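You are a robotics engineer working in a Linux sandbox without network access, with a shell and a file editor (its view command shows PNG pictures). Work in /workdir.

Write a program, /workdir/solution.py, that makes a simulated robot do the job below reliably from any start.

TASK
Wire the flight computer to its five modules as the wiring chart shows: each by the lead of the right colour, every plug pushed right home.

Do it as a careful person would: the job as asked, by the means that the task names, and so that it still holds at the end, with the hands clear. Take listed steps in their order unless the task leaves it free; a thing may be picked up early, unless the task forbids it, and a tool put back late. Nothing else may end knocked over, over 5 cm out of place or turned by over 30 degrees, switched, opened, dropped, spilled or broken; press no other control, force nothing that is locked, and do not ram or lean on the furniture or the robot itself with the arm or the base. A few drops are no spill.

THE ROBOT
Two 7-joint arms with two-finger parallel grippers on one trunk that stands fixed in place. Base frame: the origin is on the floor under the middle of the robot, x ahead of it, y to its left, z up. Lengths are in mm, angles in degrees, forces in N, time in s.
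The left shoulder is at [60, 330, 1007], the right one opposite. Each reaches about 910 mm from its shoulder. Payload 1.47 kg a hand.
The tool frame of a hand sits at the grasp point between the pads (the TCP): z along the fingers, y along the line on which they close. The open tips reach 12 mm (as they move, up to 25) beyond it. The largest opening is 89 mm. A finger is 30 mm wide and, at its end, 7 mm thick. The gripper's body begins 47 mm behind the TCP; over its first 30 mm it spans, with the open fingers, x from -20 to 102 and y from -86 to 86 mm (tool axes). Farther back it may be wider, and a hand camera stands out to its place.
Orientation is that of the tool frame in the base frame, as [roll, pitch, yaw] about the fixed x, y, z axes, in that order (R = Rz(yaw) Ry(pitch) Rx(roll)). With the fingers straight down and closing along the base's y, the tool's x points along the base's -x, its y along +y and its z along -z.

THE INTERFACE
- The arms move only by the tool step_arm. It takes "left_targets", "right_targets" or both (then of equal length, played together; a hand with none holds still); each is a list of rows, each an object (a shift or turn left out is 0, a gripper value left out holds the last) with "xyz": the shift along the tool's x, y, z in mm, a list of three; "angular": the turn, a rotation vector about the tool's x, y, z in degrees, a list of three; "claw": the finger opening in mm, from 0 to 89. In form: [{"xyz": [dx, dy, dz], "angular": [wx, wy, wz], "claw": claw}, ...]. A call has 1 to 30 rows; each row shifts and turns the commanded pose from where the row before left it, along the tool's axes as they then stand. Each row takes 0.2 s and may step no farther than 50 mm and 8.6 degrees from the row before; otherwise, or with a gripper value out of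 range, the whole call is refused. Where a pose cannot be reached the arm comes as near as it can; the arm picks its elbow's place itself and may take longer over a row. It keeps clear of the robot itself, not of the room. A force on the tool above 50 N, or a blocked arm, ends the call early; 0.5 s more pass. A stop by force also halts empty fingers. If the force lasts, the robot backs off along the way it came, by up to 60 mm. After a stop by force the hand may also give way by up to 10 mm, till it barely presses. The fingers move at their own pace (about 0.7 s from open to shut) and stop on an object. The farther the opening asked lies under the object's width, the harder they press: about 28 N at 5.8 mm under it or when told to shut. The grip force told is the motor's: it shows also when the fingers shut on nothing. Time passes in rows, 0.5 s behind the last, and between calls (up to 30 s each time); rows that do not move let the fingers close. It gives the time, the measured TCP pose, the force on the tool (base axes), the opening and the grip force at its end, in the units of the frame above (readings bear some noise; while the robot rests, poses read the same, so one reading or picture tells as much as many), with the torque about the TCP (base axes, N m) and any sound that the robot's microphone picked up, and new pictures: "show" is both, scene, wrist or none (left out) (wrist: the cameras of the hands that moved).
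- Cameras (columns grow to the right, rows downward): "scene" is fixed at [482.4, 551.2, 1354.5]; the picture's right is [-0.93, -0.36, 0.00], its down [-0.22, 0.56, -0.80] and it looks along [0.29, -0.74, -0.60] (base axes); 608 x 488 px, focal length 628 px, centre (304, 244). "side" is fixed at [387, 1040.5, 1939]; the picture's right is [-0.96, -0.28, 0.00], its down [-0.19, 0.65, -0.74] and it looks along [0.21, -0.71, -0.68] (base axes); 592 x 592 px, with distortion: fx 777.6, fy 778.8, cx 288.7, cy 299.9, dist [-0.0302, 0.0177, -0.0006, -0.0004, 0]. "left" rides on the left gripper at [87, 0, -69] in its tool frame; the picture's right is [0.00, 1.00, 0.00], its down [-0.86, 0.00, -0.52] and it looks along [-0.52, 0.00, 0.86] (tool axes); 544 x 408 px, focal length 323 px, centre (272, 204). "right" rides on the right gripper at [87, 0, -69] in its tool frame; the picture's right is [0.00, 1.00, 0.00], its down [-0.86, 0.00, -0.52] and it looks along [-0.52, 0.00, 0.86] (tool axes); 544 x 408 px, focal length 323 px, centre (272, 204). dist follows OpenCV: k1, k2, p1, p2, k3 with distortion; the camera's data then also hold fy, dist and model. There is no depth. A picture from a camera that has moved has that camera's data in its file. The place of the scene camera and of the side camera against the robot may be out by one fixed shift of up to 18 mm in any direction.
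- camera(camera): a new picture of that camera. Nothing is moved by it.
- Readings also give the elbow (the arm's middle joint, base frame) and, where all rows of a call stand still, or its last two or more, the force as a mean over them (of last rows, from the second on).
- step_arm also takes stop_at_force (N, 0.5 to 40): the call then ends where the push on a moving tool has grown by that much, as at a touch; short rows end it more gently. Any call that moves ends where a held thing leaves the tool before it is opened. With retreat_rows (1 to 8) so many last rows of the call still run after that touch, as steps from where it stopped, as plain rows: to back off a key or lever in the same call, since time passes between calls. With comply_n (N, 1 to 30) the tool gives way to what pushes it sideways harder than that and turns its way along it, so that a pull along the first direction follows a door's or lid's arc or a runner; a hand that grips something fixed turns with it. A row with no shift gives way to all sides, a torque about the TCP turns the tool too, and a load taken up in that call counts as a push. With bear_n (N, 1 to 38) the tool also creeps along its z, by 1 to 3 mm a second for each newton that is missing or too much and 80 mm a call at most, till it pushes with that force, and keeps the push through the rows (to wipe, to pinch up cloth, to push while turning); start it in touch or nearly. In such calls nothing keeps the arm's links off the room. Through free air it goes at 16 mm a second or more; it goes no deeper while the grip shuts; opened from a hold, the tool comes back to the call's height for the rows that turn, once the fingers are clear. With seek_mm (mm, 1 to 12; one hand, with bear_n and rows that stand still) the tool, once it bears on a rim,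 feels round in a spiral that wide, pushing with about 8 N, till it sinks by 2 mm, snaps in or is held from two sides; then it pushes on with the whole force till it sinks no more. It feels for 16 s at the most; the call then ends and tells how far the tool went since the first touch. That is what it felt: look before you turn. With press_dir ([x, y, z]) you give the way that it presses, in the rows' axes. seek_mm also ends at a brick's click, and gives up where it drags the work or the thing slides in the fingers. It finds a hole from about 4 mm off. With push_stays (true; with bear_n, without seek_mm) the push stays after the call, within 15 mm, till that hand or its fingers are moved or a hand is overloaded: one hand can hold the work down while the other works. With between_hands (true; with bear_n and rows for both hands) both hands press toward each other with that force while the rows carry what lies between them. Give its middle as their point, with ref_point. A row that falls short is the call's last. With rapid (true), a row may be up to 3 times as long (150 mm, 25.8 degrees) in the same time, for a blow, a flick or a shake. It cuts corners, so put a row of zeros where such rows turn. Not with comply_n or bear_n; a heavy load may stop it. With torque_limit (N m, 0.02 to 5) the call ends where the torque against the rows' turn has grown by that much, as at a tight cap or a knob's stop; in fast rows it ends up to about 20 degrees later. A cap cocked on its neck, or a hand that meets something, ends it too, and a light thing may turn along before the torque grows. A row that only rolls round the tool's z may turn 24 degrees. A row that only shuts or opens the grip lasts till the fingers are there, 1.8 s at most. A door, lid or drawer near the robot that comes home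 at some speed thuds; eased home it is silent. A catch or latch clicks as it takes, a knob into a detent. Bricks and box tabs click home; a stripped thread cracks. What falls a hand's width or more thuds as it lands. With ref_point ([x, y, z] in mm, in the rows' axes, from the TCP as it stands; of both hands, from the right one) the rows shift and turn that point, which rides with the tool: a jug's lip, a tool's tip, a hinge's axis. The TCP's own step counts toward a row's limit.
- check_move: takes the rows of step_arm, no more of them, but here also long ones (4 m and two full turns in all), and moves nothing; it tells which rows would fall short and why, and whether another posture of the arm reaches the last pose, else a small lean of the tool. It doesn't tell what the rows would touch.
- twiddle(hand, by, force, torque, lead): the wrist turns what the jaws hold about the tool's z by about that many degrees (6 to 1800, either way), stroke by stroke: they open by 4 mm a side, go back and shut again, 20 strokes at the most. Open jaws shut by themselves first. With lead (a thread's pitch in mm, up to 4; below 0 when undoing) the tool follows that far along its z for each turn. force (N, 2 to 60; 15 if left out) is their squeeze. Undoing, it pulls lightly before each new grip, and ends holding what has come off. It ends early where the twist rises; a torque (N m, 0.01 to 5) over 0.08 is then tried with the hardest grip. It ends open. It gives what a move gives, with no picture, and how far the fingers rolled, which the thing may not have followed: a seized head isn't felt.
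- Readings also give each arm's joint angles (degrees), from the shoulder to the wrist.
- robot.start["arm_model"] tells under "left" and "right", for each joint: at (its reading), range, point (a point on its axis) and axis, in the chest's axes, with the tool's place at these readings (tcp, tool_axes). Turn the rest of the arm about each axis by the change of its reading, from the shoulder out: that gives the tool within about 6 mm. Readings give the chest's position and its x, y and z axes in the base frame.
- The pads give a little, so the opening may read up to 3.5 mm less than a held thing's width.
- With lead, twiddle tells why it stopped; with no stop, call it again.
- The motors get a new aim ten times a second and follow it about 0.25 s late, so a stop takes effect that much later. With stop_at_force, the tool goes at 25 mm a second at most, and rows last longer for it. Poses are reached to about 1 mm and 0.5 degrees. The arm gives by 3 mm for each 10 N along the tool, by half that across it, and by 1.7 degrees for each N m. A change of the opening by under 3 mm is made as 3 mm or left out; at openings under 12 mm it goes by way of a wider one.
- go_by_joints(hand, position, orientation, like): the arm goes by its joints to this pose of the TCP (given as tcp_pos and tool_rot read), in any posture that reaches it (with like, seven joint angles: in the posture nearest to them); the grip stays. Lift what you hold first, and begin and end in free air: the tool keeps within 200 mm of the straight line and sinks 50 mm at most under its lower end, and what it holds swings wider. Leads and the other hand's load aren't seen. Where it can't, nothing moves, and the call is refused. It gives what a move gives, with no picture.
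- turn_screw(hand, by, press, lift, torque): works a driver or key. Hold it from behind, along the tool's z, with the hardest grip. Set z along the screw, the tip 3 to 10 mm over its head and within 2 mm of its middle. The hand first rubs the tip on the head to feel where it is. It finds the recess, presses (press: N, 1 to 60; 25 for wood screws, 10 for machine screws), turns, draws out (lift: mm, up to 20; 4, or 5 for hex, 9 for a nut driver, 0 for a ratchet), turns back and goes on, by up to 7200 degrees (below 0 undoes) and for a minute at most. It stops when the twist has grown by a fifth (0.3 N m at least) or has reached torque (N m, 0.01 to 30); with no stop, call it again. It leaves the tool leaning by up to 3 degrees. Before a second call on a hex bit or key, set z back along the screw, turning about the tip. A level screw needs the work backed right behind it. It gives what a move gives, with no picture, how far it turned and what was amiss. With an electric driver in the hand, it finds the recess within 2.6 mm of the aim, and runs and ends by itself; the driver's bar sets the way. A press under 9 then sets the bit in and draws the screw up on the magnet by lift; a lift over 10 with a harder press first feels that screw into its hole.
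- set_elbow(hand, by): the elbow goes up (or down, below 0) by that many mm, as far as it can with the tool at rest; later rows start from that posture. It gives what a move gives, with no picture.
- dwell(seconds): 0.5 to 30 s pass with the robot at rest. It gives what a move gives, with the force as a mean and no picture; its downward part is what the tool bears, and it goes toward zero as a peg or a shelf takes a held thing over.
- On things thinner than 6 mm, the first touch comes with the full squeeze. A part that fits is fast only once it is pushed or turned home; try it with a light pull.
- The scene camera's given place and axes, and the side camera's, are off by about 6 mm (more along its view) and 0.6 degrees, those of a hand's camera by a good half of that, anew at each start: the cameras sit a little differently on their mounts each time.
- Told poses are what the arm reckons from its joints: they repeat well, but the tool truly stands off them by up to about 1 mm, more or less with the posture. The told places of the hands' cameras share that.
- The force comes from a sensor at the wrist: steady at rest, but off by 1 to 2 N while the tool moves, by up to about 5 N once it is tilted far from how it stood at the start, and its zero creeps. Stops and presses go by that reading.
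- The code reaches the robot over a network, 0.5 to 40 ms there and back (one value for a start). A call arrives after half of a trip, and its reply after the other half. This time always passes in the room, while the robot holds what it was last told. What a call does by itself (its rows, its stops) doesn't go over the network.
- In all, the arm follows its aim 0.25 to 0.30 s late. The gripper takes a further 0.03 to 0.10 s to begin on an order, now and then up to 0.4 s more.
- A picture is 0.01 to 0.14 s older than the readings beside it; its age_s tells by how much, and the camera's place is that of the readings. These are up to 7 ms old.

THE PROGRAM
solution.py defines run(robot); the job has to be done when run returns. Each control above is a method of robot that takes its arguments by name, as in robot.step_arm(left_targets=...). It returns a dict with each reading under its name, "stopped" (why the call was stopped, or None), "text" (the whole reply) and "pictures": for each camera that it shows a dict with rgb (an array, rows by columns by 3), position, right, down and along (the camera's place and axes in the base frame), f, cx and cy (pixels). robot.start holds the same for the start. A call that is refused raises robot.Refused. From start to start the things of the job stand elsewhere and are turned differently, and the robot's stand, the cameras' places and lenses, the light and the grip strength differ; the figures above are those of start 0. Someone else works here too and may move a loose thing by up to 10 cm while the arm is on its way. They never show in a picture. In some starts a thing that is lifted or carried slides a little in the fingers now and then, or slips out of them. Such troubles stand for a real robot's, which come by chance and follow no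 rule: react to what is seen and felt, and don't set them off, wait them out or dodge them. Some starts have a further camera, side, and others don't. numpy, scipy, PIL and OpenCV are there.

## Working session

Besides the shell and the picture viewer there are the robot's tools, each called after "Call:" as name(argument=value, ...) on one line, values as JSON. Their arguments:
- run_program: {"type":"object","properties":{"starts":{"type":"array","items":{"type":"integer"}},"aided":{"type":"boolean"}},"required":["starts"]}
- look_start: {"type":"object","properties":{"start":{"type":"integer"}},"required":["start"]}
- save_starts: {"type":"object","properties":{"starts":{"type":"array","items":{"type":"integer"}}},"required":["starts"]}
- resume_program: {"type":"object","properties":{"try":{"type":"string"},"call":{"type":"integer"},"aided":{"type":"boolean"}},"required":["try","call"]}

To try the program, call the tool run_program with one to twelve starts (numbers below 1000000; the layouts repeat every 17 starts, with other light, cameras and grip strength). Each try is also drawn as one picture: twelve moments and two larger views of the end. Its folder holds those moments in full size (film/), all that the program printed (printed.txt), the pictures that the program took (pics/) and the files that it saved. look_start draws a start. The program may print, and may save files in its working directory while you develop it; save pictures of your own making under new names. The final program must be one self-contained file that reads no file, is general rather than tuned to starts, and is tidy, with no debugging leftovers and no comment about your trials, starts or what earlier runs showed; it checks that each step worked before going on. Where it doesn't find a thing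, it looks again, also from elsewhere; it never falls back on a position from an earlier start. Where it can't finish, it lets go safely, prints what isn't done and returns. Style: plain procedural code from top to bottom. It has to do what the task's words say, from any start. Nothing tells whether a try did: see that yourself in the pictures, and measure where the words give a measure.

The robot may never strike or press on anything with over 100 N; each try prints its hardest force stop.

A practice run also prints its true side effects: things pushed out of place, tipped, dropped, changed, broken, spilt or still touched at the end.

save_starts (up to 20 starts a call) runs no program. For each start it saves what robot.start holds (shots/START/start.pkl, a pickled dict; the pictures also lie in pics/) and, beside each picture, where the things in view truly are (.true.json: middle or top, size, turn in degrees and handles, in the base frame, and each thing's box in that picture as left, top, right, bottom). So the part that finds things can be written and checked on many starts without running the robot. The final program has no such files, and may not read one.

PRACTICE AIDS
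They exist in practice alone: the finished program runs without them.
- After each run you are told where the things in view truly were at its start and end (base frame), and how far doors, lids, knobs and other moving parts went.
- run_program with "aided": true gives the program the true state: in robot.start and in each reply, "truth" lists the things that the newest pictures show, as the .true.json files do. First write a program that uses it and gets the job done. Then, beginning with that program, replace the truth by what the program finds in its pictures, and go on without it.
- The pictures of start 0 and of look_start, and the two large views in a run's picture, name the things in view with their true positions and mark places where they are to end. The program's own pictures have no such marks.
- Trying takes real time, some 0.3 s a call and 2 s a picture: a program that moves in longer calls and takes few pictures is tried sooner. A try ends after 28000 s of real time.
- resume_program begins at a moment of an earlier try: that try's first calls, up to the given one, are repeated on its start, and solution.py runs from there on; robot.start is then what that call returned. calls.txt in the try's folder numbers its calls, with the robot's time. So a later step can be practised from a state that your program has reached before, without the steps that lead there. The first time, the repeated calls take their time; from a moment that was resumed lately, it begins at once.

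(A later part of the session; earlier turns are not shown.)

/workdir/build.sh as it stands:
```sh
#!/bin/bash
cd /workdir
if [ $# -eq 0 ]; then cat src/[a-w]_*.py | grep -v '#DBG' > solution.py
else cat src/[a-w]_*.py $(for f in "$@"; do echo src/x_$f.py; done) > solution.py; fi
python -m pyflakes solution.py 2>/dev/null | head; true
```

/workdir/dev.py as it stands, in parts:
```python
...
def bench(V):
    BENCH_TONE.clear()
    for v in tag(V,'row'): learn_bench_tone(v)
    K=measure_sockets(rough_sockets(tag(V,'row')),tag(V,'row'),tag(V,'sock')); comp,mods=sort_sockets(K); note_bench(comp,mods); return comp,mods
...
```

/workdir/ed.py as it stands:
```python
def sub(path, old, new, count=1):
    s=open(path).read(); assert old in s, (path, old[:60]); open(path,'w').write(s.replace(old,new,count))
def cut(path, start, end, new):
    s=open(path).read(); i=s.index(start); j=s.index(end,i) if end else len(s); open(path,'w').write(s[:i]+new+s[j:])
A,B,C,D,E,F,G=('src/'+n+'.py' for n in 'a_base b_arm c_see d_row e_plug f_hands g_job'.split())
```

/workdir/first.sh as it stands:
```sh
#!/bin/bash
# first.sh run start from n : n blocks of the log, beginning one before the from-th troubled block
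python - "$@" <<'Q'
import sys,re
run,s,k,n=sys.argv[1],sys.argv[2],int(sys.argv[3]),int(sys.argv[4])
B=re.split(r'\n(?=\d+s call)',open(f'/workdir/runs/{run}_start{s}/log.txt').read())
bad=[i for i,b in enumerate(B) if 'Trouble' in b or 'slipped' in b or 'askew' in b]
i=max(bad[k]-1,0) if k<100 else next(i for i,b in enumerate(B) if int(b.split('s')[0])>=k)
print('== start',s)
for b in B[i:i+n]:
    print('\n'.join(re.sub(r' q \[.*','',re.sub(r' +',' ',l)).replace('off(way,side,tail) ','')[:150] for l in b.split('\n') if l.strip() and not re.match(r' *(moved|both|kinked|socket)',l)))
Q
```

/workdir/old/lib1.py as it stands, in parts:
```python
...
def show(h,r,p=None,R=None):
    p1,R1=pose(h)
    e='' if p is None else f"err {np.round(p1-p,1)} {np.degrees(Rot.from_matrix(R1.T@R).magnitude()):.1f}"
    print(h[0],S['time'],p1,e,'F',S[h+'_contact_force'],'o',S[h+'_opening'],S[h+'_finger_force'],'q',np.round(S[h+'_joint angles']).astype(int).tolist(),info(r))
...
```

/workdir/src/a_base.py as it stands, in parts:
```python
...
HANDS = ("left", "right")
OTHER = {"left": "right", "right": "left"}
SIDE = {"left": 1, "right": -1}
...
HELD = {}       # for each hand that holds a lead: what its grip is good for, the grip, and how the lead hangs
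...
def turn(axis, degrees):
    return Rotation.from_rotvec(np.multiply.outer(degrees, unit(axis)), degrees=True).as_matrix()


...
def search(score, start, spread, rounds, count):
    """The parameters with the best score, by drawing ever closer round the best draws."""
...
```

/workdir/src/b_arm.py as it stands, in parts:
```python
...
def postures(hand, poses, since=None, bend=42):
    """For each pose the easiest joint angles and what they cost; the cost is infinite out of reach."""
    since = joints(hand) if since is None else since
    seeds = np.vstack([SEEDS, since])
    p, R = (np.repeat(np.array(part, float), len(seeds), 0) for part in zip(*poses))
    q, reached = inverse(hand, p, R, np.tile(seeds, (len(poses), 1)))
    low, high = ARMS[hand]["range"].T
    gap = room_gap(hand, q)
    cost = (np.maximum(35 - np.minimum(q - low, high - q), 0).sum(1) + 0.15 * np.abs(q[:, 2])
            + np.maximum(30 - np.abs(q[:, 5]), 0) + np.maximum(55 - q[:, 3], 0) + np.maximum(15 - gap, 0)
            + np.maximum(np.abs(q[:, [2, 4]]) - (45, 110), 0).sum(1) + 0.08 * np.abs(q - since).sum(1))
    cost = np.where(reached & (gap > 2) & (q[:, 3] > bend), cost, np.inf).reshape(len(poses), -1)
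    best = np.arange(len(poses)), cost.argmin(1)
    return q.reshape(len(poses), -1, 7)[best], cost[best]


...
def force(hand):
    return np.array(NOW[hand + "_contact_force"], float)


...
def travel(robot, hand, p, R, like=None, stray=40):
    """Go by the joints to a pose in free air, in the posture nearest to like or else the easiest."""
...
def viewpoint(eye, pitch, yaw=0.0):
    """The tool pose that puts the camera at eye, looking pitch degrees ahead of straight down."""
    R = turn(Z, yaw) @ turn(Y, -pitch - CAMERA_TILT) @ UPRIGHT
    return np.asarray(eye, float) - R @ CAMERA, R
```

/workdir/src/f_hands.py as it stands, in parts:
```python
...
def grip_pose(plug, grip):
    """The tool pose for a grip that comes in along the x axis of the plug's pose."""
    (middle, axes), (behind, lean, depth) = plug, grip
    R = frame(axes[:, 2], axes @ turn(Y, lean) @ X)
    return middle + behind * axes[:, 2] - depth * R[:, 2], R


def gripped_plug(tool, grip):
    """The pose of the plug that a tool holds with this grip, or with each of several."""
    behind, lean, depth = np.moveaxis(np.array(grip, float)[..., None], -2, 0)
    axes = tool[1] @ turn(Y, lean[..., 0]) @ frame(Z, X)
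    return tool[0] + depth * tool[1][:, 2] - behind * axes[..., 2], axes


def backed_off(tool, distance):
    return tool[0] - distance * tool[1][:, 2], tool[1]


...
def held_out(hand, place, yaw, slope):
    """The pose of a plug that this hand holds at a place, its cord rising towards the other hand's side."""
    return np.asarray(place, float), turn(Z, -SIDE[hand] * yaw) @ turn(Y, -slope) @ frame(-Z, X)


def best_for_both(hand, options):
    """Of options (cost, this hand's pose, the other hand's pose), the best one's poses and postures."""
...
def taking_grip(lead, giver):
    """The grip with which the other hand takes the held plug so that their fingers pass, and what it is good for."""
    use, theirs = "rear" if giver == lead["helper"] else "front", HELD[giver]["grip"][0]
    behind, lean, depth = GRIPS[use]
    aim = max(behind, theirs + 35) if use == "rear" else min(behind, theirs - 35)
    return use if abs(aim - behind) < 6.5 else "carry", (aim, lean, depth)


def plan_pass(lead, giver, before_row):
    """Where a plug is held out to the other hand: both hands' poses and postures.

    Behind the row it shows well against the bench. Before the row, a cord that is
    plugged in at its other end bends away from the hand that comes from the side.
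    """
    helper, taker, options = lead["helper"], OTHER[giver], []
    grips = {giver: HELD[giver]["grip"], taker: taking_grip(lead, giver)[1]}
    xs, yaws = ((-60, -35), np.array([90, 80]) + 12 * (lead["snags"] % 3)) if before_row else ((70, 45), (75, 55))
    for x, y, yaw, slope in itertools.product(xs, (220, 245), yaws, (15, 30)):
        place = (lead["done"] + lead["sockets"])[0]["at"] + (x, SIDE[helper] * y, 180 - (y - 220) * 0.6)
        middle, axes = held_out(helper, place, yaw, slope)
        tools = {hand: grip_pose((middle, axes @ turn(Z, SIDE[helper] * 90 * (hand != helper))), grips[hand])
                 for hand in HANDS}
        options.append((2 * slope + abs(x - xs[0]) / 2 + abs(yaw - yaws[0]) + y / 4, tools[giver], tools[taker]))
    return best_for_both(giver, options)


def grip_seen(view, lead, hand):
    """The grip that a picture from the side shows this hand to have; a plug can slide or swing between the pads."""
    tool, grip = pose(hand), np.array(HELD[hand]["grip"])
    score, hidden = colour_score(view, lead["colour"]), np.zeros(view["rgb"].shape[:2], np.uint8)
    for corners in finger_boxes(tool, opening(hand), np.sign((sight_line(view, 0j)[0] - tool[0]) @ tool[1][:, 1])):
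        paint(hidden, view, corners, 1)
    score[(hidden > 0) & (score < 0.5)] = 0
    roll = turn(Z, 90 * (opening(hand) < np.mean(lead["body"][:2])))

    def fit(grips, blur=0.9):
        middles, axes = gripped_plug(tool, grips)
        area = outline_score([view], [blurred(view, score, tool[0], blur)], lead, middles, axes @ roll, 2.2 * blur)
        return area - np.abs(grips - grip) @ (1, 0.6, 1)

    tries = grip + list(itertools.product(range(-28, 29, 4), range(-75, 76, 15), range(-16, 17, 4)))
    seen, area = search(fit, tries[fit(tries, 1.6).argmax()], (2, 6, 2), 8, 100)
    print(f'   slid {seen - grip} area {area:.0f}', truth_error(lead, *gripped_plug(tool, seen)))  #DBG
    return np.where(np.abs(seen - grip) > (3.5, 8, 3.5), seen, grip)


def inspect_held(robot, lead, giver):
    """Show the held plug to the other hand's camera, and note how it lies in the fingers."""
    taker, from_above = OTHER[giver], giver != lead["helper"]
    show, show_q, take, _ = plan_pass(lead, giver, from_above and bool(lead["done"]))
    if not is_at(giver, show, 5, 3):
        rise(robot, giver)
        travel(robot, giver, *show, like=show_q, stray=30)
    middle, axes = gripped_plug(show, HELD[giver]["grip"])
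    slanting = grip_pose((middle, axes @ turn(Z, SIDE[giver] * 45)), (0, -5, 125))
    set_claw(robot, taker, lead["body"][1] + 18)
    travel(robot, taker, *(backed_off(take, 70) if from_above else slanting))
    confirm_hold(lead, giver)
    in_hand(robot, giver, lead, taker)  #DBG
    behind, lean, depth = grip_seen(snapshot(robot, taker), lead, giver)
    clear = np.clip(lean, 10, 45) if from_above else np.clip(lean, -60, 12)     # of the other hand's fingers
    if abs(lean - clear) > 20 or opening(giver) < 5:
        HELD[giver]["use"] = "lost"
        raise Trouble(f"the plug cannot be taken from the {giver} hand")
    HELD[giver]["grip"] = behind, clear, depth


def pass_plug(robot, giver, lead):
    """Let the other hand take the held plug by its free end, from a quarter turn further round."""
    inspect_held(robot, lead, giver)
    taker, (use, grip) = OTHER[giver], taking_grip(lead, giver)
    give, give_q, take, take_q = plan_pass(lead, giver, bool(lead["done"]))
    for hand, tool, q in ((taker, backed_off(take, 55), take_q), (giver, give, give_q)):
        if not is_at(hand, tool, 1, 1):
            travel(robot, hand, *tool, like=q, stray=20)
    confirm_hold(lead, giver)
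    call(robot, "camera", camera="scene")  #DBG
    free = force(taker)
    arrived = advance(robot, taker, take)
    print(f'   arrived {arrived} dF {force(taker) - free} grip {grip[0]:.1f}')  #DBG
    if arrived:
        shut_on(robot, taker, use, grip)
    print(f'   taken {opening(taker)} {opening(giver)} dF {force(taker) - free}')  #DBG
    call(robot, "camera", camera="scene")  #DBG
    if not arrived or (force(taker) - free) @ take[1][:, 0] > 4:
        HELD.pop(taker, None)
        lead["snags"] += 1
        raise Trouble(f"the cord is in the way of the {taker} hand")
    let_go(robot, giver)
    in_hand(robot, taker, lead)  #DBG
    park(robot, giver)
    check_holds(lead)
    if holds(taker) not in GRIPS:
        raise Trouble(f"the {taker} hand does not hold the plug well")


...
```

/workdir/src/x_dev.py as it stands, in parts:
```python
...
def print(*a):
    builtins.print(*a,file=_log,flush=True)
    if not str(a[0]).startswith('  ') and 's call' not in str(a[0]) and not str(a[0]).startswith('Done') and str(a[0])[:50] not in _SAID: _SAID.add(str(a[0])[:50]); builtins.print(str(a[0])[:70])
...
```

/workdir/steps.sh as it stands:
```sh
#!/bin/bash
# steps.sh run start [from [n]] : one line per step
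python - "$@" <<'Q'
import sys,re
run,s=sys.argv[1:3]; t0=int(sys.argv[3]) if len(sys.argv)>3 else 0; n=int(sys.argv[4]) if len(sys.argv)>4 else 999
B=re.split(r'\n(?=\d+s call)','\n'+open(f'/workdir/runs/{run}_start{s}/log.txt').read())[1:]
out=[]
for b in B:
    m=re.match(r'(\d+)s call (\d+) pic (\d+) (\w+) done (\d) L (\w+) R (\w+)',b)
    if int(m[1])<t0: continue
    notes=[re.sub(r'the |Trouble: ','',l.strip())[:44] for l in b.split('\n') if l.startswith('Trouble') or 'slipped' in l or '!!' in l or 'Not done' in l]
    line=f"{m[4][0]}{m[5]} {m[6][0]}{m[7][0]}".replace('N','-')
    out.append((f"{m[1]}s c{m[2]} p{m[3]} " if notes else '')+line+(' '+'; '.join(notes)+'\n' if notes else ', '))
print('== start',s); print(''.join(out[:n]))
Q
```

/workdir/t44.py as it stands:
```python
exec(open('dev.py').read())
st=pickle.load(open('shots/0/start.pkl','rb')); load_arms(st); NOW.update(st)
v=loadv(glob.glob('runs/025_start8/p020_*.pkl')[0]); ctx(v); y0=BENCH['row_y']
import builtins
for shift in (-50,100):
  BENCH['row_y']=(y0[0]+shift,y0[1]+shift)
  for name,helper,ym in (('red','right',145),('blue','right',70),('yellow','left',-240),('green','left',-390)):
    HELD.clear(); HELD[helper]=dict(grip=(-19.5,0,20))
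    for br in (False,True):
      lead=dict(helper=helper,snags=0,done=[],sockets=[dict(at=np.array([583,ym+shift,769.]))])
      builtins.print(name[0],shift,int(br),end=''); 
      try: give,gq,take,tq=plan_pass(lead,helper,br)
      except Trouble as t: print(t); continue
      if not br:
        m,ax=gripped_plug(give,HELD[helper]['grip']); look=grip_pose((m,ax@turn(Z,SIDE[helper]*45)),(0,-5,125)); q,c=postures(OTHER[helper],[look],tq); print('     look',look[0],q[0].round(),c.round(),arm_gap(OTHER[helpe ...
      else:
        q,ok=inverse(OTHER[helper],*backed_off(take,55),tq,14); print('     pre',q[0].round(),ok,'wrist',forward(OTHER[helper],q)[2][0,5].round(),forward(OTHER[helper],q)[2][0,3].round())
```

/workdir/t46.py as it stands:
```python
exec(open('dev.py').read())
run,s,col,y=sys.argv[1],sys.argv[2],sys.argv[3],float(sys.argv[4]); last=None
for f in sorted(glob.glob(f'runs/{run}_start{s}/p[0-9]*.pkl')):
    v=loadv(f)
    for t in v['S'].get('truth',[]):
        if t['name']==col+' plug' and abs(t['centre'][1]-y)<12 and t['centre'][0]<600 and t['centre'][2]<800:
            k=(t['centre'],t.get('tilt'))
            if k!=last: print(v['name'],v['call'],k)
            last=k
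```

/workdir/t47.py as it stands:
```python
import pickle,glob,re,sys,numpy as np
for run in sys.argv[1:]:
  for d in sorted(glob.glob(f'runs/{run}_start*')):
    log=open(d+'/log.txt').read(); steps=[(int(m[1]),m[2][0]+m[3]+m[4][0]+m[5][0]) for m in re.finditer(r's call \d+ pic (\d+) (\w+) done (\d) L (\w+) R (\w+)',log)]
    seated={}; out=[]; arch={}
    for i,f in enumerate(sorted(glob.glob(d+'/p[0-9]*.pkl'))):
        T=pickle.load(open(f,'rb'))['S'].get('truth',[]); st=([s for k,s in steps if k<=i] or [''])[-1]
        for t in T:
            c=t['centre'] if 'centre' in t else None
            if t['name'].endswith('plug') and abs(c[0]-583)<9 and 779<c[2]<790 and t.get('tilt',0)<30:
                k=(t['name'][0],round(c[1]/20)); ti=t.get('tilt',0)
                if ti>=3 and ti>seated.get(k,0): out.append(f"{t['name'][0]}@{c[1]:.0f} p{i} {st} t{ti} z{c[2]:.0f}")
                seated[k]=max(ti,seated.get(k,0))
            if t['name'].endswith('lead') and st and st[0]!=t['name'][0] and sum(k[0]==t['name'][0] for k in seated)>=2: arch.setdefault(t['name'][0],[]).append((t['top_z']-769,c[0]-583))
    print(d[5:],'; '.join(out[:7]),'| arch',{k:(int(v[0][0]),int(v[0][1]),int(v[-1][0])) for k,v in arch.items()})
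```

```bash
cd /workdir && python - <<'Q'
from ed import *
sub(F,'''    middle, axes = gripped_plug(show, HELD[giver]["grip"])
    slanting = grip_pose((middle, axes @ turn(Z, SIDE[giver] * 45)), (0, -5, 125))
''','''    slanting = viewpoint(show[0] + (-165, SIDE[taker] * 70, 150), 35, SIDE[giver] * 15)
''')
sub(F,'''    travel(robot, taker, *(backed_off(take, 70) if from_above else slanting))
''','''    travel(robot, taker, *(backed_off(ready, 25) if from_above else slanting))
''')
sub(F,'show, show_q, take, _ = plan_pass','show, show_q, ready, _ = plan_pass')
cut(F,'''    """Where a plug is held out to the other hand''','def grip_seen(','''    """Where a plug is held out, and where the other hand makes ready to take it: their poses and postures.

    Behind the row it shows well against the bench. Before the row, a cord that is
    plugged in at its other end bends away from the hand that comes from the side.
    """
    helper, taker, options = lead["helper"], OTHER[giver], []
    grips = {giver: HELD[giver]["grip"], taker: taking_grip(lead, giver)[1]}
    stands = ((-60, 85), (-60, 95), (-35, 95), (-10, 100)) if before_row else ((70, 75), (45, 75), (70, 55), (45, 55))
    for (rank, (x, yaw)), (y, z), slope in itertools.product(enumerate(stands), ((220, 180), (245, 165)), (15, 30)):
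        place = (lead["done"] + lead["sockets"])[0]["at"] + (x, SIDE[helper] * y, z)
        middle, axes = held_out(helper, place, yaw + 10 * (lead["snags"] % 3), slope)
        tools = {hand: grip_pose((middle, axes @ turn(Z, SIDE[helper] * 90 * (hand != helper))), grips[hand])
                 for hand in HANDS}
        options.append((2 * slope + 8 * rank + y / 4, tools[giver], backed_off(tools[taker], 45)))
    return best_for_both(giver, options)


''')
sub(F,'''    give, give_q, take, take_q = plan_pass(lead, giver, bool(lead["done"]))
    for hand, tool, q in ((taker, backed_off(take, 55), take_q), (giver, give, give_q)):''','''    give, give_q, ready, ready_q = plan_pass(lead, giver, bool(lead["done"]))
    for hand, tool, q in ((taker, ready, ready_q), (giver, give, give_q)):''')
sub(F,'''    free = force(taker)
    arrived''','''    take, free = backed_off(ready, -45), force(taker)
    arrived''')
sub(B,'''np.maximum(55 - q[:, 3], 0) + np.maximum(15 - gap, 0)
            + np.maximum(np.abs(q[:, [2, 4]]) - (45, 110), 0).sum(1)''','''np.maximum(55 - q[:, 3], 0) + np.maximum(15 - gap, 0)
            + np.maximum(np.abs(q[:, 2:5]) - (45, 145, 110), 0).sum(1)''')
sub('t44.py','''m,ax=gripped_plug(give,HELD[helper]['grip']); look=grip_pose((m,ax@turn(Z,SIDE[helper]*45)),(0,-5,125));''','''look=viewpoint(give[0] + (-165, -SIDE[helper] * 70, 150), 35, SIDE[helper] * 15);''')
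sub('t44.py',"backed_off(take,55)","take")
Q
./build.sh dev; python t44.py | sed 's/  */ /g; s/\. / /g' | grep -v " 0 both" | paste - - - | sed 's/both//; s/pre.*wrist/w/' | cut -c1-230
```

```text
 look [ 508.9 -85.5 1005.9] [ 58 23 7 115 76 -47 -47.] [22.] [91.]	r -50 1  #0 cost 142 right [ 520.9 -148.9 963.3] [ 10 1 6 118 17 56 -78.] other [471.2 -84.9 958.5] [ 56 34 5 132 36 -75 65.]	 w [239 14 906.] [ 159 149 1221.]
 look [ 508.9 -160.5 1005.9] [ 68 35 -1 92 89 -47 -61.] [21.] [84.]	b -50 1  #0 cost 135 right [ 520.9 -223.9 963.3] [ 5 -1 1 121 17 59 -87.] other [ 471.2 -159.9 958.5] [ 61 41 6 115 44 -70 57.]	 w [234 -72 909.] [ 155 118 1194.]
 look [ 508.9 -109.5 1005.9] [ 26 -4 16 155 38 -41 -18.] [44.] [92.]	y -50 1  #14 cost 182 left [577.2 -21.4 948.3] [ 29 27 1 86 15 63 -77.] other [512.6 -70.3 943.5] [ 49 32 -2 145 37 -81 75.]	 w [ 265 -119 891.] [ 177 -167 1227.
 look [ 476.4 -238.1 990.9] [ 7 -18 -1 174 -11 -42 5.] [89.] [87.]	g -50 1  #0 cost 204 left [ 520.9 -196.1 963.3] [ 43 39 5 67 7 63 -41.] other [ 471.2 -260.1 958.5] [-11 23 1 167 -35 -92 70.]	 w [ 238 -358 907.] [ 215 -376 1256.
 look [ 508.9 64.5 1005.9] [ 28 2 22 147 50 -43 -26.] [29.] [92.]	r 100 1  #6 cost 171 right [525.1 -23.9 948.3] [ 31 13 -3 106 17 56 -76.] other [465 30.5 943.5] [ 55 31 1 147 40 -84 74.]	 w [222 101 891.] [ 152 156 1230.]
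 look [ 508.9 -10.5 1005.9] [ 52 12 7 133 64 -45 -36.] [23.] [92.]	b 100 1  #0 cost 147 right [520.9 -73.9 963.3] [ 21 6 4 113 16 54 -69.] other [471.2 -9.9 958.5] [ 48 29 5 146 27 -81 71.]	 w [242 96 906.] [ 171 181 1239.]
 look [ 508.9 40.5 1005.9] [ 55 16 6 126 69 -46 -40.] [22.] [92.]	y 100 1  #0 cost 145 left [520.9 103.9 963.3] [ 16 4 5 115 16 55 -72.] other [471.2 39.9 958.5] [ 51 31 5 140 31 -78 69.]	 w [241 -64 906.] [ 166 -167 1233.]
 look [ 508.9 -109.5 1005.9] [ 26 -4 16 155 38 -41 -18.] [44.] [92.]	g 100 1  #14 cost 182 left [577.2 -21.4 948.3] [ 29 27 1 86 15 63 -77.] other [512.6 -70.3 943.5] [ 49 32 -2 145 37 -81 75.]	 w [ 265 -119 891.] [ 177 -167 1227.
```

Call:
run_program(starts=[13,9,5,7,11,12,16,4], aided=true)

```text
start 13: the program ran to its end; ended at 817 s after 643 calls; force stops 0; side effects: none; picture: runs/027_start13/film.png
truly, at the start (base frame, mm): white lead middle [828.0, 138.0, 743.0]; white plug middle [699.0, 141.0, 745.0], turned -81.0 degrees; white plug middle [747.0, 94.0, 746.0], turned -87.0 degrees; yellow lead middle [814.0, 50.0, 744.0]; yellow plug middle [702.0, 42.0, 746.0], turned -73.0 degrees; yellow plug middle [716.0, -9.0, 746.0], turned -69.0 degrees; green lead middle [802.0, -210.0, 743.0]; green plug middle [729.0, -123.0, 746.0], turned -126.0 degrees; green plug middle [696.0, -169.0, 746.0], turned -125.0 degrees; blue lead middle [849.0, -292.0, 748.0]; blue plug middle [785.0, -193.0, 746.0], turned -116.0 degrees; blue plug middle [759.0, -244.0, 746.0], turned -117.0 degrees; red lead middle [781.0, -425.0, 743.0]; red plug middle [679.0, -378.0, 746.0], turned -101.0 degrees; red plug middle [669.0, -433.0, 746.0], turned -101.0 degrees; red tape gun middle [464.0, 349.0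, 769.0], turned 2.0 degrees
truly, at the end (base frame, mm): white lead middle [522.0, -247.0, 820.0]; white plug middle [582.0, -315.0, 784.0], turned -1.0 degrees; white plug middle [583.0, -167.0, 784.0], turned 179.0 degrees; yellow lead middle [638.0, -147.0, 823.0]; yellow plug middle [583.0, -44.0, 781.0], turned -180.0 degrees; yellow plug middle [583.0, -240.0, 781.0], turned 0.0 degrees; green lead middle [542.0, -261.0, 829.0]; green plug middle [583.0, -390.0, 781.0], turned 0.0 degrees; green plug middle [583.0, -126.0, 781.0], turned 180.0 degrees; blue lead middle [578.0, 97.0, 816.0]; blue plug middle [583.0, -3.0, 781.0], turned 0.0 degrees; blue plug middle [583.0, 70.0, 781.0], turned 91.0 degrees; red lead middle [534.0, 34.0, 833.0]; red plug middle [583.0, -85.0, 783.0], turned 0.0 degrees; red plug middle [583.0, 145.0, 783.0], turned 179.0 degrees; red tape gun middle [464.0, 349.0, 769.0], turned 2.0 degrees

start 9: the program ran to its end; ended at 975 s after 740 calls; force stops 0; side effects: none; picture: runs/027_start9/film.png
truly, at the start (base frame, mm): white lead middle [800.0, 153.0, 744.0]; white plug middle [694.0, 188.0, 745.0], turned -93.0 degrees; white plug middle [691.0, 132.0, 745.0], turned -93.0 degrees; yellow lead middle [827.0, 63.0, 744.0]; yellow plug middle [717.0, 56.0, 746.0], turned -70.0 degrees; yellow plug middle [728.0, 0.0, 746.0], turned -72.0 degrees; green lead middle [831.0, -123.0, 743.0]; green plug middle [731.0, -85.0, 746.0], turned -105.0 degrees; green plug middle [717.0, -139.0, 746.0], turned -105.0 degrees; blue lead middle [794.0, -275.0, 743.0]; blue plug middle [693.0, -221.0, 746.0], turned -104.0 degrees; blue plug middle [679.0, -275.0, 746.0], turned -104.0 degrees;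 red lead middle [850.0, -412.0, 742.0]; red plug middle [768.0, -349.0, 746.0], turned -112.0 degrees; red plug middle [747.0, -401.0, 746.0], turned -112.0 degrees; red tape gun middle [464.0, 349.0, 769.0], turned 2.0 degrees
truly, at the end (base frame, mm): white lead middle [536.0, -248.0, 795.0]; white plug middle [580.0, -314.0, 785.0], turned 0.0 degrees; white plug middle [583.0, -167.0, 784.0], turned 179.0 degrees; yellow lead middle [539.0, -143.0, 800.0]; yellow plug middle [583.0, -44.0, 781.0], turned -1.0 degrees; yellow plug middle [583.0, -240.0, 781.0], turned 179.0 degrees; green lead middle [625.0, -258.0, 818.0]; green plug middle [583.0, -126.0, 782.0], turned 180.0 degrees; green plug middle [583.0, -390.0, 782.0], turned 0.0 degrees; blue lead middle [640.0, 56.0, 819.0]; blue plug middle [583.0, 70.0, 781.0], turned 180.0 degrees; blue plug middle [583.0, -3.0, 781.0], turned 0.0 degrees; red lead middle [635.0, 35.0, 827.0]; red plug middle [583.0, 145.0, 783.0], turned -180.0 degrees; red plug middle [583.0, -85.0, 783.0], turned 0.0 degrees; red tape gun middle [464.0, 349.0, 769.0], turned 2.0 degrees
Trouble: the right hand does not hold the plug well
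Trouble: the plug did not snap in
Trouble: the hanging plug was not taken across its thin side

start 5: the program ran to its end; ended at 736 s after 562 calls; force stops 0; side effects: none; picture: runs/027_start5/film.png
truly, at the start (base frame, mm): white lead middle [813.0, 65.0, 743.0]; white plug middle [715.0, 120.0, 745.0], turned -104.0 degrees; white plug middle [702.0, 66.0, 746.0], turned -106.0 degrees; yellow lead middle [809.0, 18.0, 744.0]; yellow plug middle [695.0, 24.0, 746.0], turned -81.0 degrees; yellow plug middle [706.0, -31.0, 746.0], turned -79.0 degrees; green lead middle [801.0, -134.0, 744.0]; green plug middle [702.0, -79.0, 746.0], turned -106.0 degrees; green plug middle [688.0, -133.0, 746.0], turned -103.0 degrees; blue lead middle [820.0, -208.0, 744.0]; blue plug middle [709.0, -233.0, 746.0], turned -65.0 degrees; blue plug middle [733.0, -280.0, 746.0], turned -64.0 degrees; red lead middle [799.0, -446.0, 743.0]; red plug middle [718.0, -369.0, 746.0], turned -119.0 degrees; red plug middle [691.0, -418.0, 746.0], turned -119.0 degrees; red tape gun middle [464.0, 349.0, 769.0], turned 2.0 degrees
truly, at the end (base frame, mm): white lead middle [645.0, -249.0, 825.0]; white plug middle [583.0, -167.0, 783.0], turned 180.0 degrees; white plug middle [583.0, -315.0, 783.0], turned 0.0 degrees; yellow lead middle [552.0, -146.0, 802.0]; yellow plug middle [583.0, -44.0, 781.0], turned 0.0 degrees; yellow plug middle [583.0, -240.0, 781.0], turned 179.0 degrees; green lead middle [625.0, -262.0, 831.0]; green plug middle [583.0, -126.0, 782.0], turned 180.0 degrees; green plug middle [583.0, -390.0, 781.0], turned 0.0 degrees; blue lead middle [637.0, 58.0, 816.0]; blue plug middle [583.0, 70.0, 781.0], turned -180.0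 degrees; blue plug middle [583.0, -3.0, 781.0], turned -1.0 degrees; red lead middle [534.0, 35.0, 833.0]; red plug middle [583.0, -85.0, 783.0], turned 1.0 degrees; red plug middle [583.0, 145.0, 783.0], turned 178.0 degrees; red tape gun middle [464.0, 349.0, 769.0], turned 2.0 degrees

start 7: the program ran to its end; ended at 865 s after 684 calls; force stops 0; side effects: none; picture: runs/027_start7/film.png
truly, at the start (base frame, mm): white lead middle [827.0, 99.0, 743.0]; white plug middle [718.0, 77.0, 745.0], turned -64.0 degrees; white plug middle [743.0, 26.0, 745.0], turned -64.0 degrees; yellow lead middle [810.0, -97.0, 745.0]; yellow plug middle [720.0, -36.0, 746.0], turned -110.0 degrees; yellow plug middle [698.0, -69.0, 746.0], turned -113.0 degrees; green lead middle [796.0, -147.0, 743.0]; green plug middle [681.0, -135.0, 746.0], turned -83.0 degrees; green plug middle [692.0, -190.0, 746.0], turned -83.0 degrees; blue lead middle [777.0, -323.0, 743.0]; blue plug middle [676.0, -271.0, 746.0], turned -103.0 degrees; blue plug middle [663.0, -325.0, 746.0], turned -103.0 degrees; red lead middle [846.0, -394.0, 743.0]; red plug middle [744.0, -373.0, 746.0], turned -86.0 degrees; red plug middle [747.0, -429.0, 746.0], turned -87.0 degrees; brown carton back top flap middle [499.0, 585.0, 751.0], turned to 0.0 degrees (shut 90.0, open 0.0)
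truly, at the end (base frame, mm): white lead middle [644.0, -298.0, 821.0]; white plug middle [583.0, -217.0, 783.0], turned -179.0 degrees; white plug middle [583.0, -365.0, 784.0], turned 0.0 degrees; yellow lead middle [639.0, -197.0, 821.0]; yellow plug middle [583.0, -94.0, 781.0], turned 180.0 degrees; yellow plug middle [583.0, -290.0, 781.0], turned -1.0 degrees; green lead middle [625.0, -312.0, 830.0]; green plug middle [583.0, -176.0, 781.0], turned -180.0 degrees; green plug middle [583.0, -440.0, 781.0], turned 0.0 degrees; blue lead middle [643.0, 5.0, 825.0]; blue plug middle [583.0, 20.0, 781.0], turned -179.0 degrees; blue plug middle [583.0, -53.0, 781.0], turned 0.0 degrees; red lead middle [530.0, -16.0, 827.0]; red plug middle [583.0, -135.0, 783.0], turned 0.0 degrees; red plug middle [583.0, 95.0, 783.0], turned 179.0 degrees; yellow camera box middle [385.0, 415.0, 758.0], turned -88.0 degrees
truly, parts that move: brown carton back top flap turns from 90 (shut) to 0 (open) degrees: 0 at the start, 0 to 0 on the way, 0 at the end
Trouble: there is no room for the fingers
Trouble: the right hand missed the lead

start 11: the program ran to its end; ended at 771 s after 600 calls; force stops 0; side effects: none; picture: runs/027_start11/film.png
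truly, at the start (base frame, mm): white lead middle [801.0, 108.0, 743.0]; white plug middle [714.0, 178.0, 745.0], turned -114.0 degrees; white plug middle [691.0, 127.0, 745.0], turned -114.0 degrees; yellow lead middle [798.0, -20.0, 743.0]; yellow plug middle [699.0, 35.0, 746.0], turned -103.0 degrees; yellow plug middle [683.0, -19.0, 746.0], turned -105.0 degrees; green lead middle [807.0, -49.0, 745.0]; green plug middle [694.0, -92.0, 747.0], turned -60.0 degrees; green plug middle [736.0, -128.0, 746.0], turned -56.0 degrees; blue lead middle [846.0, -235.0, 743.0]; blue plug middle [736.0, -219.0, 746.0], turned -70.0 degrees; blue plug middle [755.0, -272.0, 746.0], turned -70.0 degrees; red lead middle [802.0, -398.0, 743.0]; red plug middle [705.0, -341.0, 746.0], turned -106.0 degrees; red plug middle [690.0, -395.0, 746.0], turned -106.0 degrees; red tape gun middle [464.0, 349.0, 769.0], turned 2.0 degrees
truly, at the end (base frame, mm): white lead middle [523.0, -248.0, 817.0]; white plug middle [583.0, -315.0, 783.0], turned 1.0 degrees; white plug middle [583.0, -167.0, 783.0], turned 180.0 degrees; yellow lead middle [551.0, -143.0, 801.0]; yellow plug middle [583.0, -240.0, 781.0], turned 0.0 degrees; yellow plug middle [583.0, -44.0, 781.0], turned 179.0 degrees; green lead middle [546.0, -263.0, 835.0]; green plug middle [583.0, -126.0, 782.0], turned -1.0 degrees; green plug middle [583.0, -390.0, 781.0], turned 180.0 degrees; blue lead middle [630.0, 28.0, 795.0]; blue plug middle [583.0, 70.0, 781.0], turned 90.0 degrees; blue plug middle [583.0, -3.0, 781.0], turned 0.0 degrees; red lead middle [536.0, 35.0, 834.0]; red plug middle [583.0, -85.0, 783.0], turned 0.0 degrees; red plug middle [584.0, 145.0, 783.0], turned -179.0 degrees;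 red tape gun middle [464.0, 349.0, 769.0], turned 2.0 degrees

start 12: the program ran to its end; ended at 954 s after 729 calls; force stops 0; side effects: none; picture: runs/027_start12/film.png
truly, at the start (base frame, mm): white lead middle [794.0, 103.0, 743.0]; white plug middle [683.0, 110.0, 745.0], turned -79.0 degrees; white plug middle [694.0, 55.0, 745.0], turned -79.0 degrees; yellow lead middle [778.0, -75.0, 743.0]; yellow plug middle [668.0, -46.0, 746.0], turned -91.0 degrees; yellow plug middle [667.0, -102.0, 746.0], turned -91.0 degrees; green lead middle [797.0, -181.0, 743.0]; green plug middle [688.0, -149.0, 746.0], turned -92.0 degrees; green plug middle [686.0, -205.0, 746.0], turned -92.0 degrees; blue lead middle [785.0, -314.0, 743.0]; blue plug middle [694.0, -245.0, 746.0], turned -113.0 degrees; blue plug middle [672.0, -297.0, 746.0], turned -113.0 degrees; red lead middle [827.0, -445.0, 743.0]; red plug middle [737.0, -377.0, 746.0], turned -113.0 degrees; red plug middle [716.0, -429.0, 746.0], turned -113.0 degrees; red tape gun middle [464.0, 299.0, 769.0], turned 2.0 degrees
truly, at the end (base frame, mm): white lead middle [644.0, -298.0, 826.0]; white plug middle [583.0, -217.0, 783.0], turned 180.0 degrees; white plug middle [583.0, -365.0, 784.0], turned -1.0 degrees; yellow lead middle [637.0, -199.0, 828.0]; yellow plug middle [583.0, -94.0, 781.0], turned 180.0 degrees; yellow plug middle [583.0, -290.0, 781.0], turned -1.0 degrees; green lead middle [624.0, -311.0, 834.0]; green plug middle [583.0, -176.0, 781.0], turned 180.0 degrees; green plug middle [583.0, -440.0, 781.0], turned 0.0 degrees; blue lead middle [642.0, 6.0, 809.0]; blue plug middle [583.0, 20.0, 781.0], turned -179.0 degrees; blue plug middle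 [583.0, -53.0, 781.0], turned -1.0 degrees; red lead middle [534.0, -17.0, 821.0]; red plug middle [583.0, -135.0, 783.0], turned 1.0 degrees; red plug middle [583.0, 95.0, 783.0], turned 180.0 degrees; yellow camera box middle [385.0, 415.0, 758.0], turned -88.0 degrees
Trouble: the plug did not snap in
Trouble: there is no room for the fingers

start 16: the program ran to its end; ended at 744 s after 597 calls; force stops 0; side effects: none; picture: runs/027_start16/film.png
truly, at the start (base frame, mm): white lead middle [790.0, 35.0, 743.0]; white plug middle [681.0, 61.0, 745.0], turned -89.0 degrees; white plug middle [682.0, 5.0, 745.0], turned -89.0 degrees; yellow lead middle [807.0, -58.0, 743.0]; yellow plug middle [694.0, -45.0, 746.0], turned -82.0 degrees; yellow plug middle [701.0, -100.0, 746.0], turned -82.0 degrees; green lead middle [788.0, -221.0, 743.0]; green plug middle [687.0, -169.0, 746.0], turned -103.0 degrees; green plug middle [675.0, -224.0, 746.0], turned -103.0 degrees; blue lead middle [842.0, -263.0, 744.0]; blue plug middle [733.0, -274.0, 746.0], turned -69.0 degrees; blue plug middle [753.0, -327.0, 746.0], turned -69.0 degrees; red lead middle [834.0, -407.0, 743.0]; red plug middle [722.0, -394.0, 746.0], turned -69.0 degrees; red plug middle [742.0, -447.0, 746.0], turned -69.0 degrees; red tape gun middle [464.0, 299.0, 769.0], turned 2.0 degrees
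truly, at the end (base frame, mm): white lead middle [644.0, -298.0, 822.0]; white plug middle [583.0, -217.0, 784.0], turned 180.0 degrees; white plug middle [583.0, -365.0, 784.0], turned 1.0 degrees; yellow lead middle [638.0, -196.0, 820.0]; yellow plug middle [583.0, -94.0, 781.0], turned -179.0 degrees; yellow plug middle [583.0, -290.0, 781.0], turned 0.0 degrees; green lead middle [625.0, -311.0, 833.0]; green plug middle [583.0, -176.0, 781.0], turned -180.0 degrees; green plug middle [583.0, -440.0, 781.0], turned 0.0 degrees; blue lead middle [635.0, 17.0, 803.0]; blue plug middle [583.0, 20.0, 781.0], turned -180.0 degrees; blue plug middle [583.0, -53.0, 781.0], turned 0.0 degrees; red lead middle [625.0, -23.0, 817.0]; red plug middle [583.0, 95.0, 783.0], turned 90.0 degrees; red plug middle [583.0, -135.0, 783.0], turned 1.0 degrees; yellow camera box middle [385.0, 415.0, 758.0], turned -88.0 degrees

start 4: the program ran to its end; ended at 867 s after 650 calls; force stops 0; side effects: none; picture: runs/027_start4/film.png
truly, at the start (base frame, mm): white lead middle [804.0, 143.0, 743.0]; white plug middle [693.0, 134.0, 745.0], turned -71.0 degrees; white plug middle [711.0, 81.0, 745.0], turned -71.0 degrees; yellow lead middle [790.0, -44.0, 743.0]; yellow plug middle [685.0, -2.0, 746.0], turned -98.0 degrees; yellow plug middle [677.0, -58.0, 746.0], turned -97.0 degrees; green lead middle [821.0, -136.0, 743.0]; green plug middle [714.0, -96.0, 746.0], turned -96.0 degrees; green plug middle [708.0, -151.0, 746.0], turned -96.0 degrees; blue lead middle [781.0, -228.0, 743.0]; blue plug middle [670.0, -201.0, 746.0], turned -89.0 degrees; blue plug middle [670.0, -257.0, 746.0], turned -89.0 degrees; red lead middle [820.0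, -396.0, 743.0]; red plug middle [742.0, -316.0, 746.0], turned -121.0 degrees; red plug middle [713.0, -364.0, 746.0], turned -121.0 degrees; red tape gun middle [464.0, 349.0, 769.0], turned 2.0 degrees
truly, at the end (base frame, mm): white lead middle [525.0, -248.0, 812.0]; white plug middle [583.0, -315.0, 783.0], turned 1.0 degrees; white plug middle [583.0, -167.0, 783.0], turned 179.0 degrees; yellow lead middle [639.0, -147.0, 821.0]; yellow plug middle [583.0, -44.0, 781.0], turned 180.0 degrees; yellow plug middle [583.0, -240.0, 781.0], turned 0.0 degrees; green lead middle [625.0, -262.0, 833.0]; green plug middle [583.0, -126.0, 781.0], turned 180.0 degrees; green plug middle [583.0, -390.0, 781.0], turned 0.0 degrees; blue lead middle [521.0, 55.0, 830.0]; blue plug middle [583.0, -3.0, 781.0], turned 0.0 degrees; blue plug middle [583.0, 70.0, 781.0], turned -180.0 degrees; red lead middle [535.0, 34.0, 839.0]; red plug middle [583.0, -85.0, 783.0], turned 0.0 degrees; red plug middle [583.0, 145.0, 783.0], turned -180.0 degrees; red tape gun middle [464.0, 349.0, 769.0], turned 2.0 degrees
Trouble: the plug did not snap in
```

```bash
cd /workdir; python t47.py 027; for s in 9 7 12 4; do ./steps.sh 027 $s; done; python - <<'Q'
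import re,glob
for f in sorted(glob.glob('runs/027_start*/log.txt')):
    B=re.split(r'\n(?=\d+s call)','\n'+open(f).read())[1:]; out=[]
    n=lambda s:','.join(str(round(float(x))) for x in s.split())
    for b in B:
        m=re.match(r'(\d+)s call (\d+) pic (\d+) (\w+) done (\d)',b); a=re.search(r'arrived (\w)\w+ dF \[(.*?)\]',b)
        if a:
            t=re.search(r'taken (\S+) \S+ dF \[(.*?)\]',b); s=re.search(r'slid \[(.*?)\]',b); i=re.findall(r'tail\) \[(.*?)\] tilt (\d+) wanted (\d+)',b)
            T=np=None; v=[float(x) for x in i[0][0].split()]
            out.append(f"{m[4][0]} t{-v[2]:.0f},{int(i[0][2])-int(i[0][1])},{v[0]:.0f} s{n(s[1])} F{max(abs(float(x)) for x in t[2].split()):.0f}"+(f" in{n(i[1][0])}" if len(i)>1 else ' SNAG'))
    print(f.split('/')[1][9:],' | '.join(out))
Q
```

```text
027_start11 r@145 p81 r0rf t3 z783 | arch {'b': (60, 54, 60), 'w': (78, -60, 68), 'y': (78, -54, 66), 'r': (79, -47, 79)}
027_start12  | arch {'b': (97, 60, 62), 'w': (76, 60, 71), 'y': (77, 55, 70), 'r': (73, -50, 73)}
027_start13  | arch {'b': (138, 19, 66), 'w': (79, -61, 69), 'y': (74, 55, 68), 'r': (79, -49, 79)}
027_start16  | arch {'b': (85, 62, 60), 'w': (73, 60, 68), 'y': (74, 56, 69), 'r': (73, 44, 69)}
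027_start4  | arch {'b': (134, -52, 74), 'w': (88, -58, 69), 'y': (74, 56, 68), 'r': (84, -48, 84)}
027_start5  | arch {'b': (81, 63, 72), 'w': (74, 61, 71), 'y': (88, -51, 70), 'r': (79, -49, 79)}
027_start7  | arch {'b': (106, 59, 68), 'w': (76, 60, 68), 'y': (75, 55, 67), 'r': (70, -53, 70)}
027_start9  | arch {'b': (92, 62, 68), 'w': (76, -60, 63), 'y': (81, -52, 66), 'r': (68, 52, 68)}
== start 9
b0 --, b0 -f, b0 rf, b1 -f, b1 r-, w0 --, w0 f-, w0 fr, 271s c218 p46 w1 f- right hand does not hold plug well
w1 -c, w1 f-, w1 -r, y0 --, y0 f-, 437s c349 p68 y0 fr !! push snap False went [  5.8  -7.6 -10.5] ; plug did not snap in
y0 fc, y0 f-, y0 fr, y1 f-, y1 -r, r0 --, r0 -f, r0 rf, r1 -f, r1 r-, g0 --, g0 -c, g0 --, 777s c592 p111 g0 f- hanging plug was not taken across its thin s
812s c618 p116 g0 f- hanging plug was not taken across its thin s
g0 f-, g0 fr, 890s c681 p128 g1 f- !! refused right [ 500.6 -210.2 1003.9] [  7
913s c699 p131 g1 -r !! pressed white went [ 0.2 -0.2 -1.4] snap 

== start 7
b0 --, b0 -f, b0 rf, b1 -f, b1 r-, w0 --, w0 f-, w0 fr, 256s c207 p42 w1 f- !! refused right [ 501.9 -187.3 1005. ] [ 10
w1 -r, y0 --, y0 f-, y0 fr, y1 f-, y1 -r, r0 --, r0 -f, r0 rf, r1 -f, r1 r-, g0 --, g0 -c, g0 --, g0 -c, 641s c510 p98 g0 -- there is no room for fingers
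g0 --, 731s c576 p109 g0 f- right hand missed lead
g0 f-, g0 fr, 806s c635 p120 g1 f- !! refused right [ 500.  -259.1 1004.8] [ -6
g1 -r, 
== start 12
b0 --, b0 -f, b0 rf, b1 -f, b1 r-, w0 --, w0 f-, w0 fr, 270s c210 p42 w1 f- !! refused right [ 501.5 -187.7 1005.7] [ 10
w1 -r, y0 --, y0 f-, y0 fr, y1 f-, y1 -r, r0 --, r0 -f, r0 rf, r1 -f, 538s c426 p81 r1 r- !! push snap False went [  2.7  -0.2 -15.9] ; plug did not snap in
r1 c-, r1 -f, r1 r-, g0 --, g0 -c, g0 --, g0 -c, 735s c566 p102 g0 -- there is no room for fingers
g0 --, g0 f-, g0 fr, 873s c669 p120 g1 f- !! refused right [ 499.6 -260.6 1003.7] [ -7
895s c688 p123 g1 -r !! pressed red went [-0.5  0.4 -0.9] snap Fa

== start 4
b0 --, b0 -f, b0 rf, b1 -f, b1 r-, w0 --, w0 f-, w0 fr, w1 f-, w1 -r, y0 --, y0 f-, y0 fr, y1 f-, 415s c326 p63 y1 -r !! push snap False went [ 4.2 -8.2 -9.4] F [; plug did not snap in
y1 -c, y1 f-, y1 -r, r0 --, r0 -f, r0 rf, r1 -f, 624s c477 p88 r1 r- !! push snap True went [ -1.3  -0.7 -18. ] F
g0 --, g0 -c, g0 --, g0 f-, g0 fr, 789s c594 p109 g1 f- !! refused right [ 501.6 -211.2 1003.7] [  6
806s c611 p112 g1 -r !! pressed yellow went [ 0.   0.  -1.2] snap

11 b t1,-1,-0 s0,-5,-4 F2 in-2,0,-2 | w t1,3,1 s0,0,0 F1 in0,-1,-1 | y t2,3,1 s1,-1,0 F1 in-1,0,-2 | r t2,2,0 s1,-1,-2 F1 in0,1,-1 | g t1,1,0 s-2,1,0 F0 in0,0,0
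12 b t2,2,-0 s0,-2,-2 F0 in0,1,-1 | w t2,2,0 s0,0,-1 F0 in-1,0,-2 | y t3,2,0 s2,-2,-2 F1 in0,0,-3 | r t1,2,1 s0,-2,-2 F0 in0,0,-1 | r t-0,0,-0 s-1,-5,1 F2 in0,-1,1 | r t-1,0,0 s-2,0,-1 F1 in0,1,1 | g t0,3,1 s-1,-2,-1 F0 in0,0,-1
13 b t1,3,0 s-1,0,0 F0 in1,0,-2 | w t0,3,-0 s0,0,-1 F0 in-1,1,0 | y t3,4,1 s2,-1,0 F2 in0,0,-3 | r t2,3,-1 s0,0,-1 F1 in0,0,-1 | g t0,2,0 s0,-2,-2 F1 in0,0,-1
16 b t1,-3,2 s0,-6,-2 F0 in0,0,-2 | w t1,3,1 s0,0,-1 F0 in0,0,-2 | y t3,3,1 s0,0,-1 F0 in-1,0,-2 | r t1,0,1 s0,-4,-2 F0 in0,0,-1 | g t2,-2,2 s0,-6,-2 F0 in0,0,-1
4 b t2,3,1 s0,-2,-2 F1 in0,0,-2 | w t1,3,1 s0,0,-3 F0 in1,-1,0 | y t3,3,1 s1,0,-1 F1 in1,-1,-3 | y t-2,-1,-3 s-4,-26,2 F2 in1,0,-2 | y t2,0,1 s0,0,-1 F1 in0,-1,-2 | r t2,2,0 s0,-1,-1 F0 in0,0,-4 | g t2,5,1 s-1,0,-2 F0 in0,0,-1
5 b t4,4,0 s1,0,-2 F2 in0,0,-4 | w t0,2,1 s0,2,-2 F1 in0,0,-1 | y t1,-2,-0 s0,-2,-4 F1 in0,0,-1 | r t3,0,1 s1,-3,-2 F0 in-1,0,-3 | g t1,-1,1 s-1,-6,-5 F2 in0,0,0
7 b t3,3,0 s0,-2,-2 F1 in0,0,-2 | w t2,5,1 s1,0,-2 F1 in0,0,-2 | y t2,3,-0 s1,0,0 F0 in1,0,-1 | r t2,1,-1 s0,-1,-2 F2 in1,0,-2 | g t1,-1,1 s0,-5,-2 F1 in-1,1,-1
9 b t1,3,-0 s0,0,-2 F0 in0,0,-1 | w t-0,2,1 s12,-4,5 F5 in0,-2,12 | w t-12,0,-0 s-12,2,-2 F2 in1,0,3 | w t-2,0,2 s0,-1,0 F2 in0,1,2 | y t2,1,-0 s3,2,-2 F0 in1,0,-1 | r t1,3,-1 s0,0,-2 F2 in0,0,-2 | g t1,3,0 s2,0,-3 F0 in0,-1,-2
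```

```bash
cd /workdir && python t46.py 027 9 white -315; grep -h "END" runs/027_start9/log.txt | cut -c1-120; grep -h "pressed" runs/027_start*/log.txt; ./first.sh 027 9 271 1; ./first.sh 027 9 437 1; ./first.sh 027 12 538 1; ./first.sh 027 4 415 1; ./first.sh 027 4 624 1; grep -h "refused" runs/027_start12/log.txt | sed 's/  */ /g' | cut -c1-330; ls runs/027_start9/*.pkl | tail -2
```

```text
p044_right 212 ([586.0, -317.0, 792.0], 1)
p045_right 217 ([583.0, -315.0, 783.0], 0)
  END [('w', [580.0, -314.0, 785.0], 8), ('w', [583.0, -167.0, 784.0], 0), ('y', [583.0, -44.0, 781.0], 0), ('y', [583.0
   !! pressed red went [-0.5  0.4 -0.9] snap False
   !! pressed yellow went [ 0.   0.  -1.2] snap False
   !! pressed white went [ 0.2 -0.2 -1.4] snap False
== start 9
271s call 218 pic 46 white done 1 L front R None
 in left pic 46 [0.6 0.2 0.1] tilt 73 wanted 75
 slid [12.3 -3.6 4.7] area 40 err [-6.4 8.6 -7.7] tilt 73 yaw -145.0 z [937.0, 961.0]
 arrived True dF [ 0.2 -0.4 -0.1] grip 27.8
 taken 10.0 16.8 dF [-0.1 1.4 5. ]
 in right pic 48 [-0. -2.3 12.5] tilt 75 wanted 75
Trouble: the right hand does not hold the plug well
== start 9
437s call 349 pic 68 yellow done 0 L front R rear
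 in right pic 68 [ 1.7 -2.4 -4.1] tilt 1 wanted 0
 seek right snap False 17.2s went [-2.5 -8.1 -4. ] turned 3.7 open 12.0 F [2.9 2.3 6.3] ['ch: [-2.4, -8.1, -3.5]']
 !! push snap False went [ 5.8 -7.6 -10.5] F [ 5.2 -2. 24. ]
Trouble: the plug did not snap in
== start 12
538s call 426 pic 81 red done 1 L rear R None
 in left pic 81 [ 0.4 0.1 -0.8] tilt 1 wanted 0
 seek left snap False 17.8s went [ 2.2 -0.1 -15.1] turned 1.0 open 11.9 F [ 1.2 -5.5 7.6] ['ouch: [2.9, 0.6, -4.1]']
 !! push snap False went [ 2.7 -0.2 -15.9] F [-3.4 -0.1 26.5]
Trouble: the plug did not snap in
== start 4
415s call 326 pic 63 yellow done 1 L None R rear
 in right pic 63 [ 0. -1.4 -4.2] tilt 1 wanted 0
 seek right snap False 17.2s went [ -3. -10.2 -4. ] turned 2.0 open 12.0 F [4.7 0.8 6.6] ['h: [-2.9, -10.4, -3.0]']
 !! push snap False went [ 4.2 -8.2 -9.4] F [ 7.4 -2.3 23.8]
Trouble: the plug did not snap in
== start 4
624s call 477 pic 88 red done 1 L rear R None
 in left pic 88 [-0.3 0.2 -3. ] tilt 1 wanted 0
 seek left snap False 17.5s went [ -0.2 -1.1 -12.6] turned 1.6 open 12.0 F [8.8 2.7 8.5] ['uch: [0.2, -0.5, -4.0]']
 !! push snap True went [ -1.3 -0.7 -18. ] F [-1.3 4.2 26.2]
 !! refused right [ 501.5 -187.7 1005.7] [ 10. -14. 12. 166. 8. -38. -1.] -> [ 471.4 -184.7 958.2] [ 2. 23. 11. 166. -13. -93. 70.] other [ 638.7 -124.9 962.5] gap [ 86. 83. 82. 85. 90. 98. 109. 121.] it found no way there; nothing moved
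 !! refused right [ 499.6 -260.6 1003.7] [ -7. -16. 2. 168. -28. -41. 14.] -> [ 471.1 -260.7 958.5] [-20. 23. 9. 167. -36. -90. 67.] other [ 637.4 -197.9 961.5] gap [ 82. 81. 82. 85. 90. 97. 106. 117.] it found no way there; nothing moved
runs/027_start9/p133_left.pkl
runs/027_start9/p134_right.pkl
```

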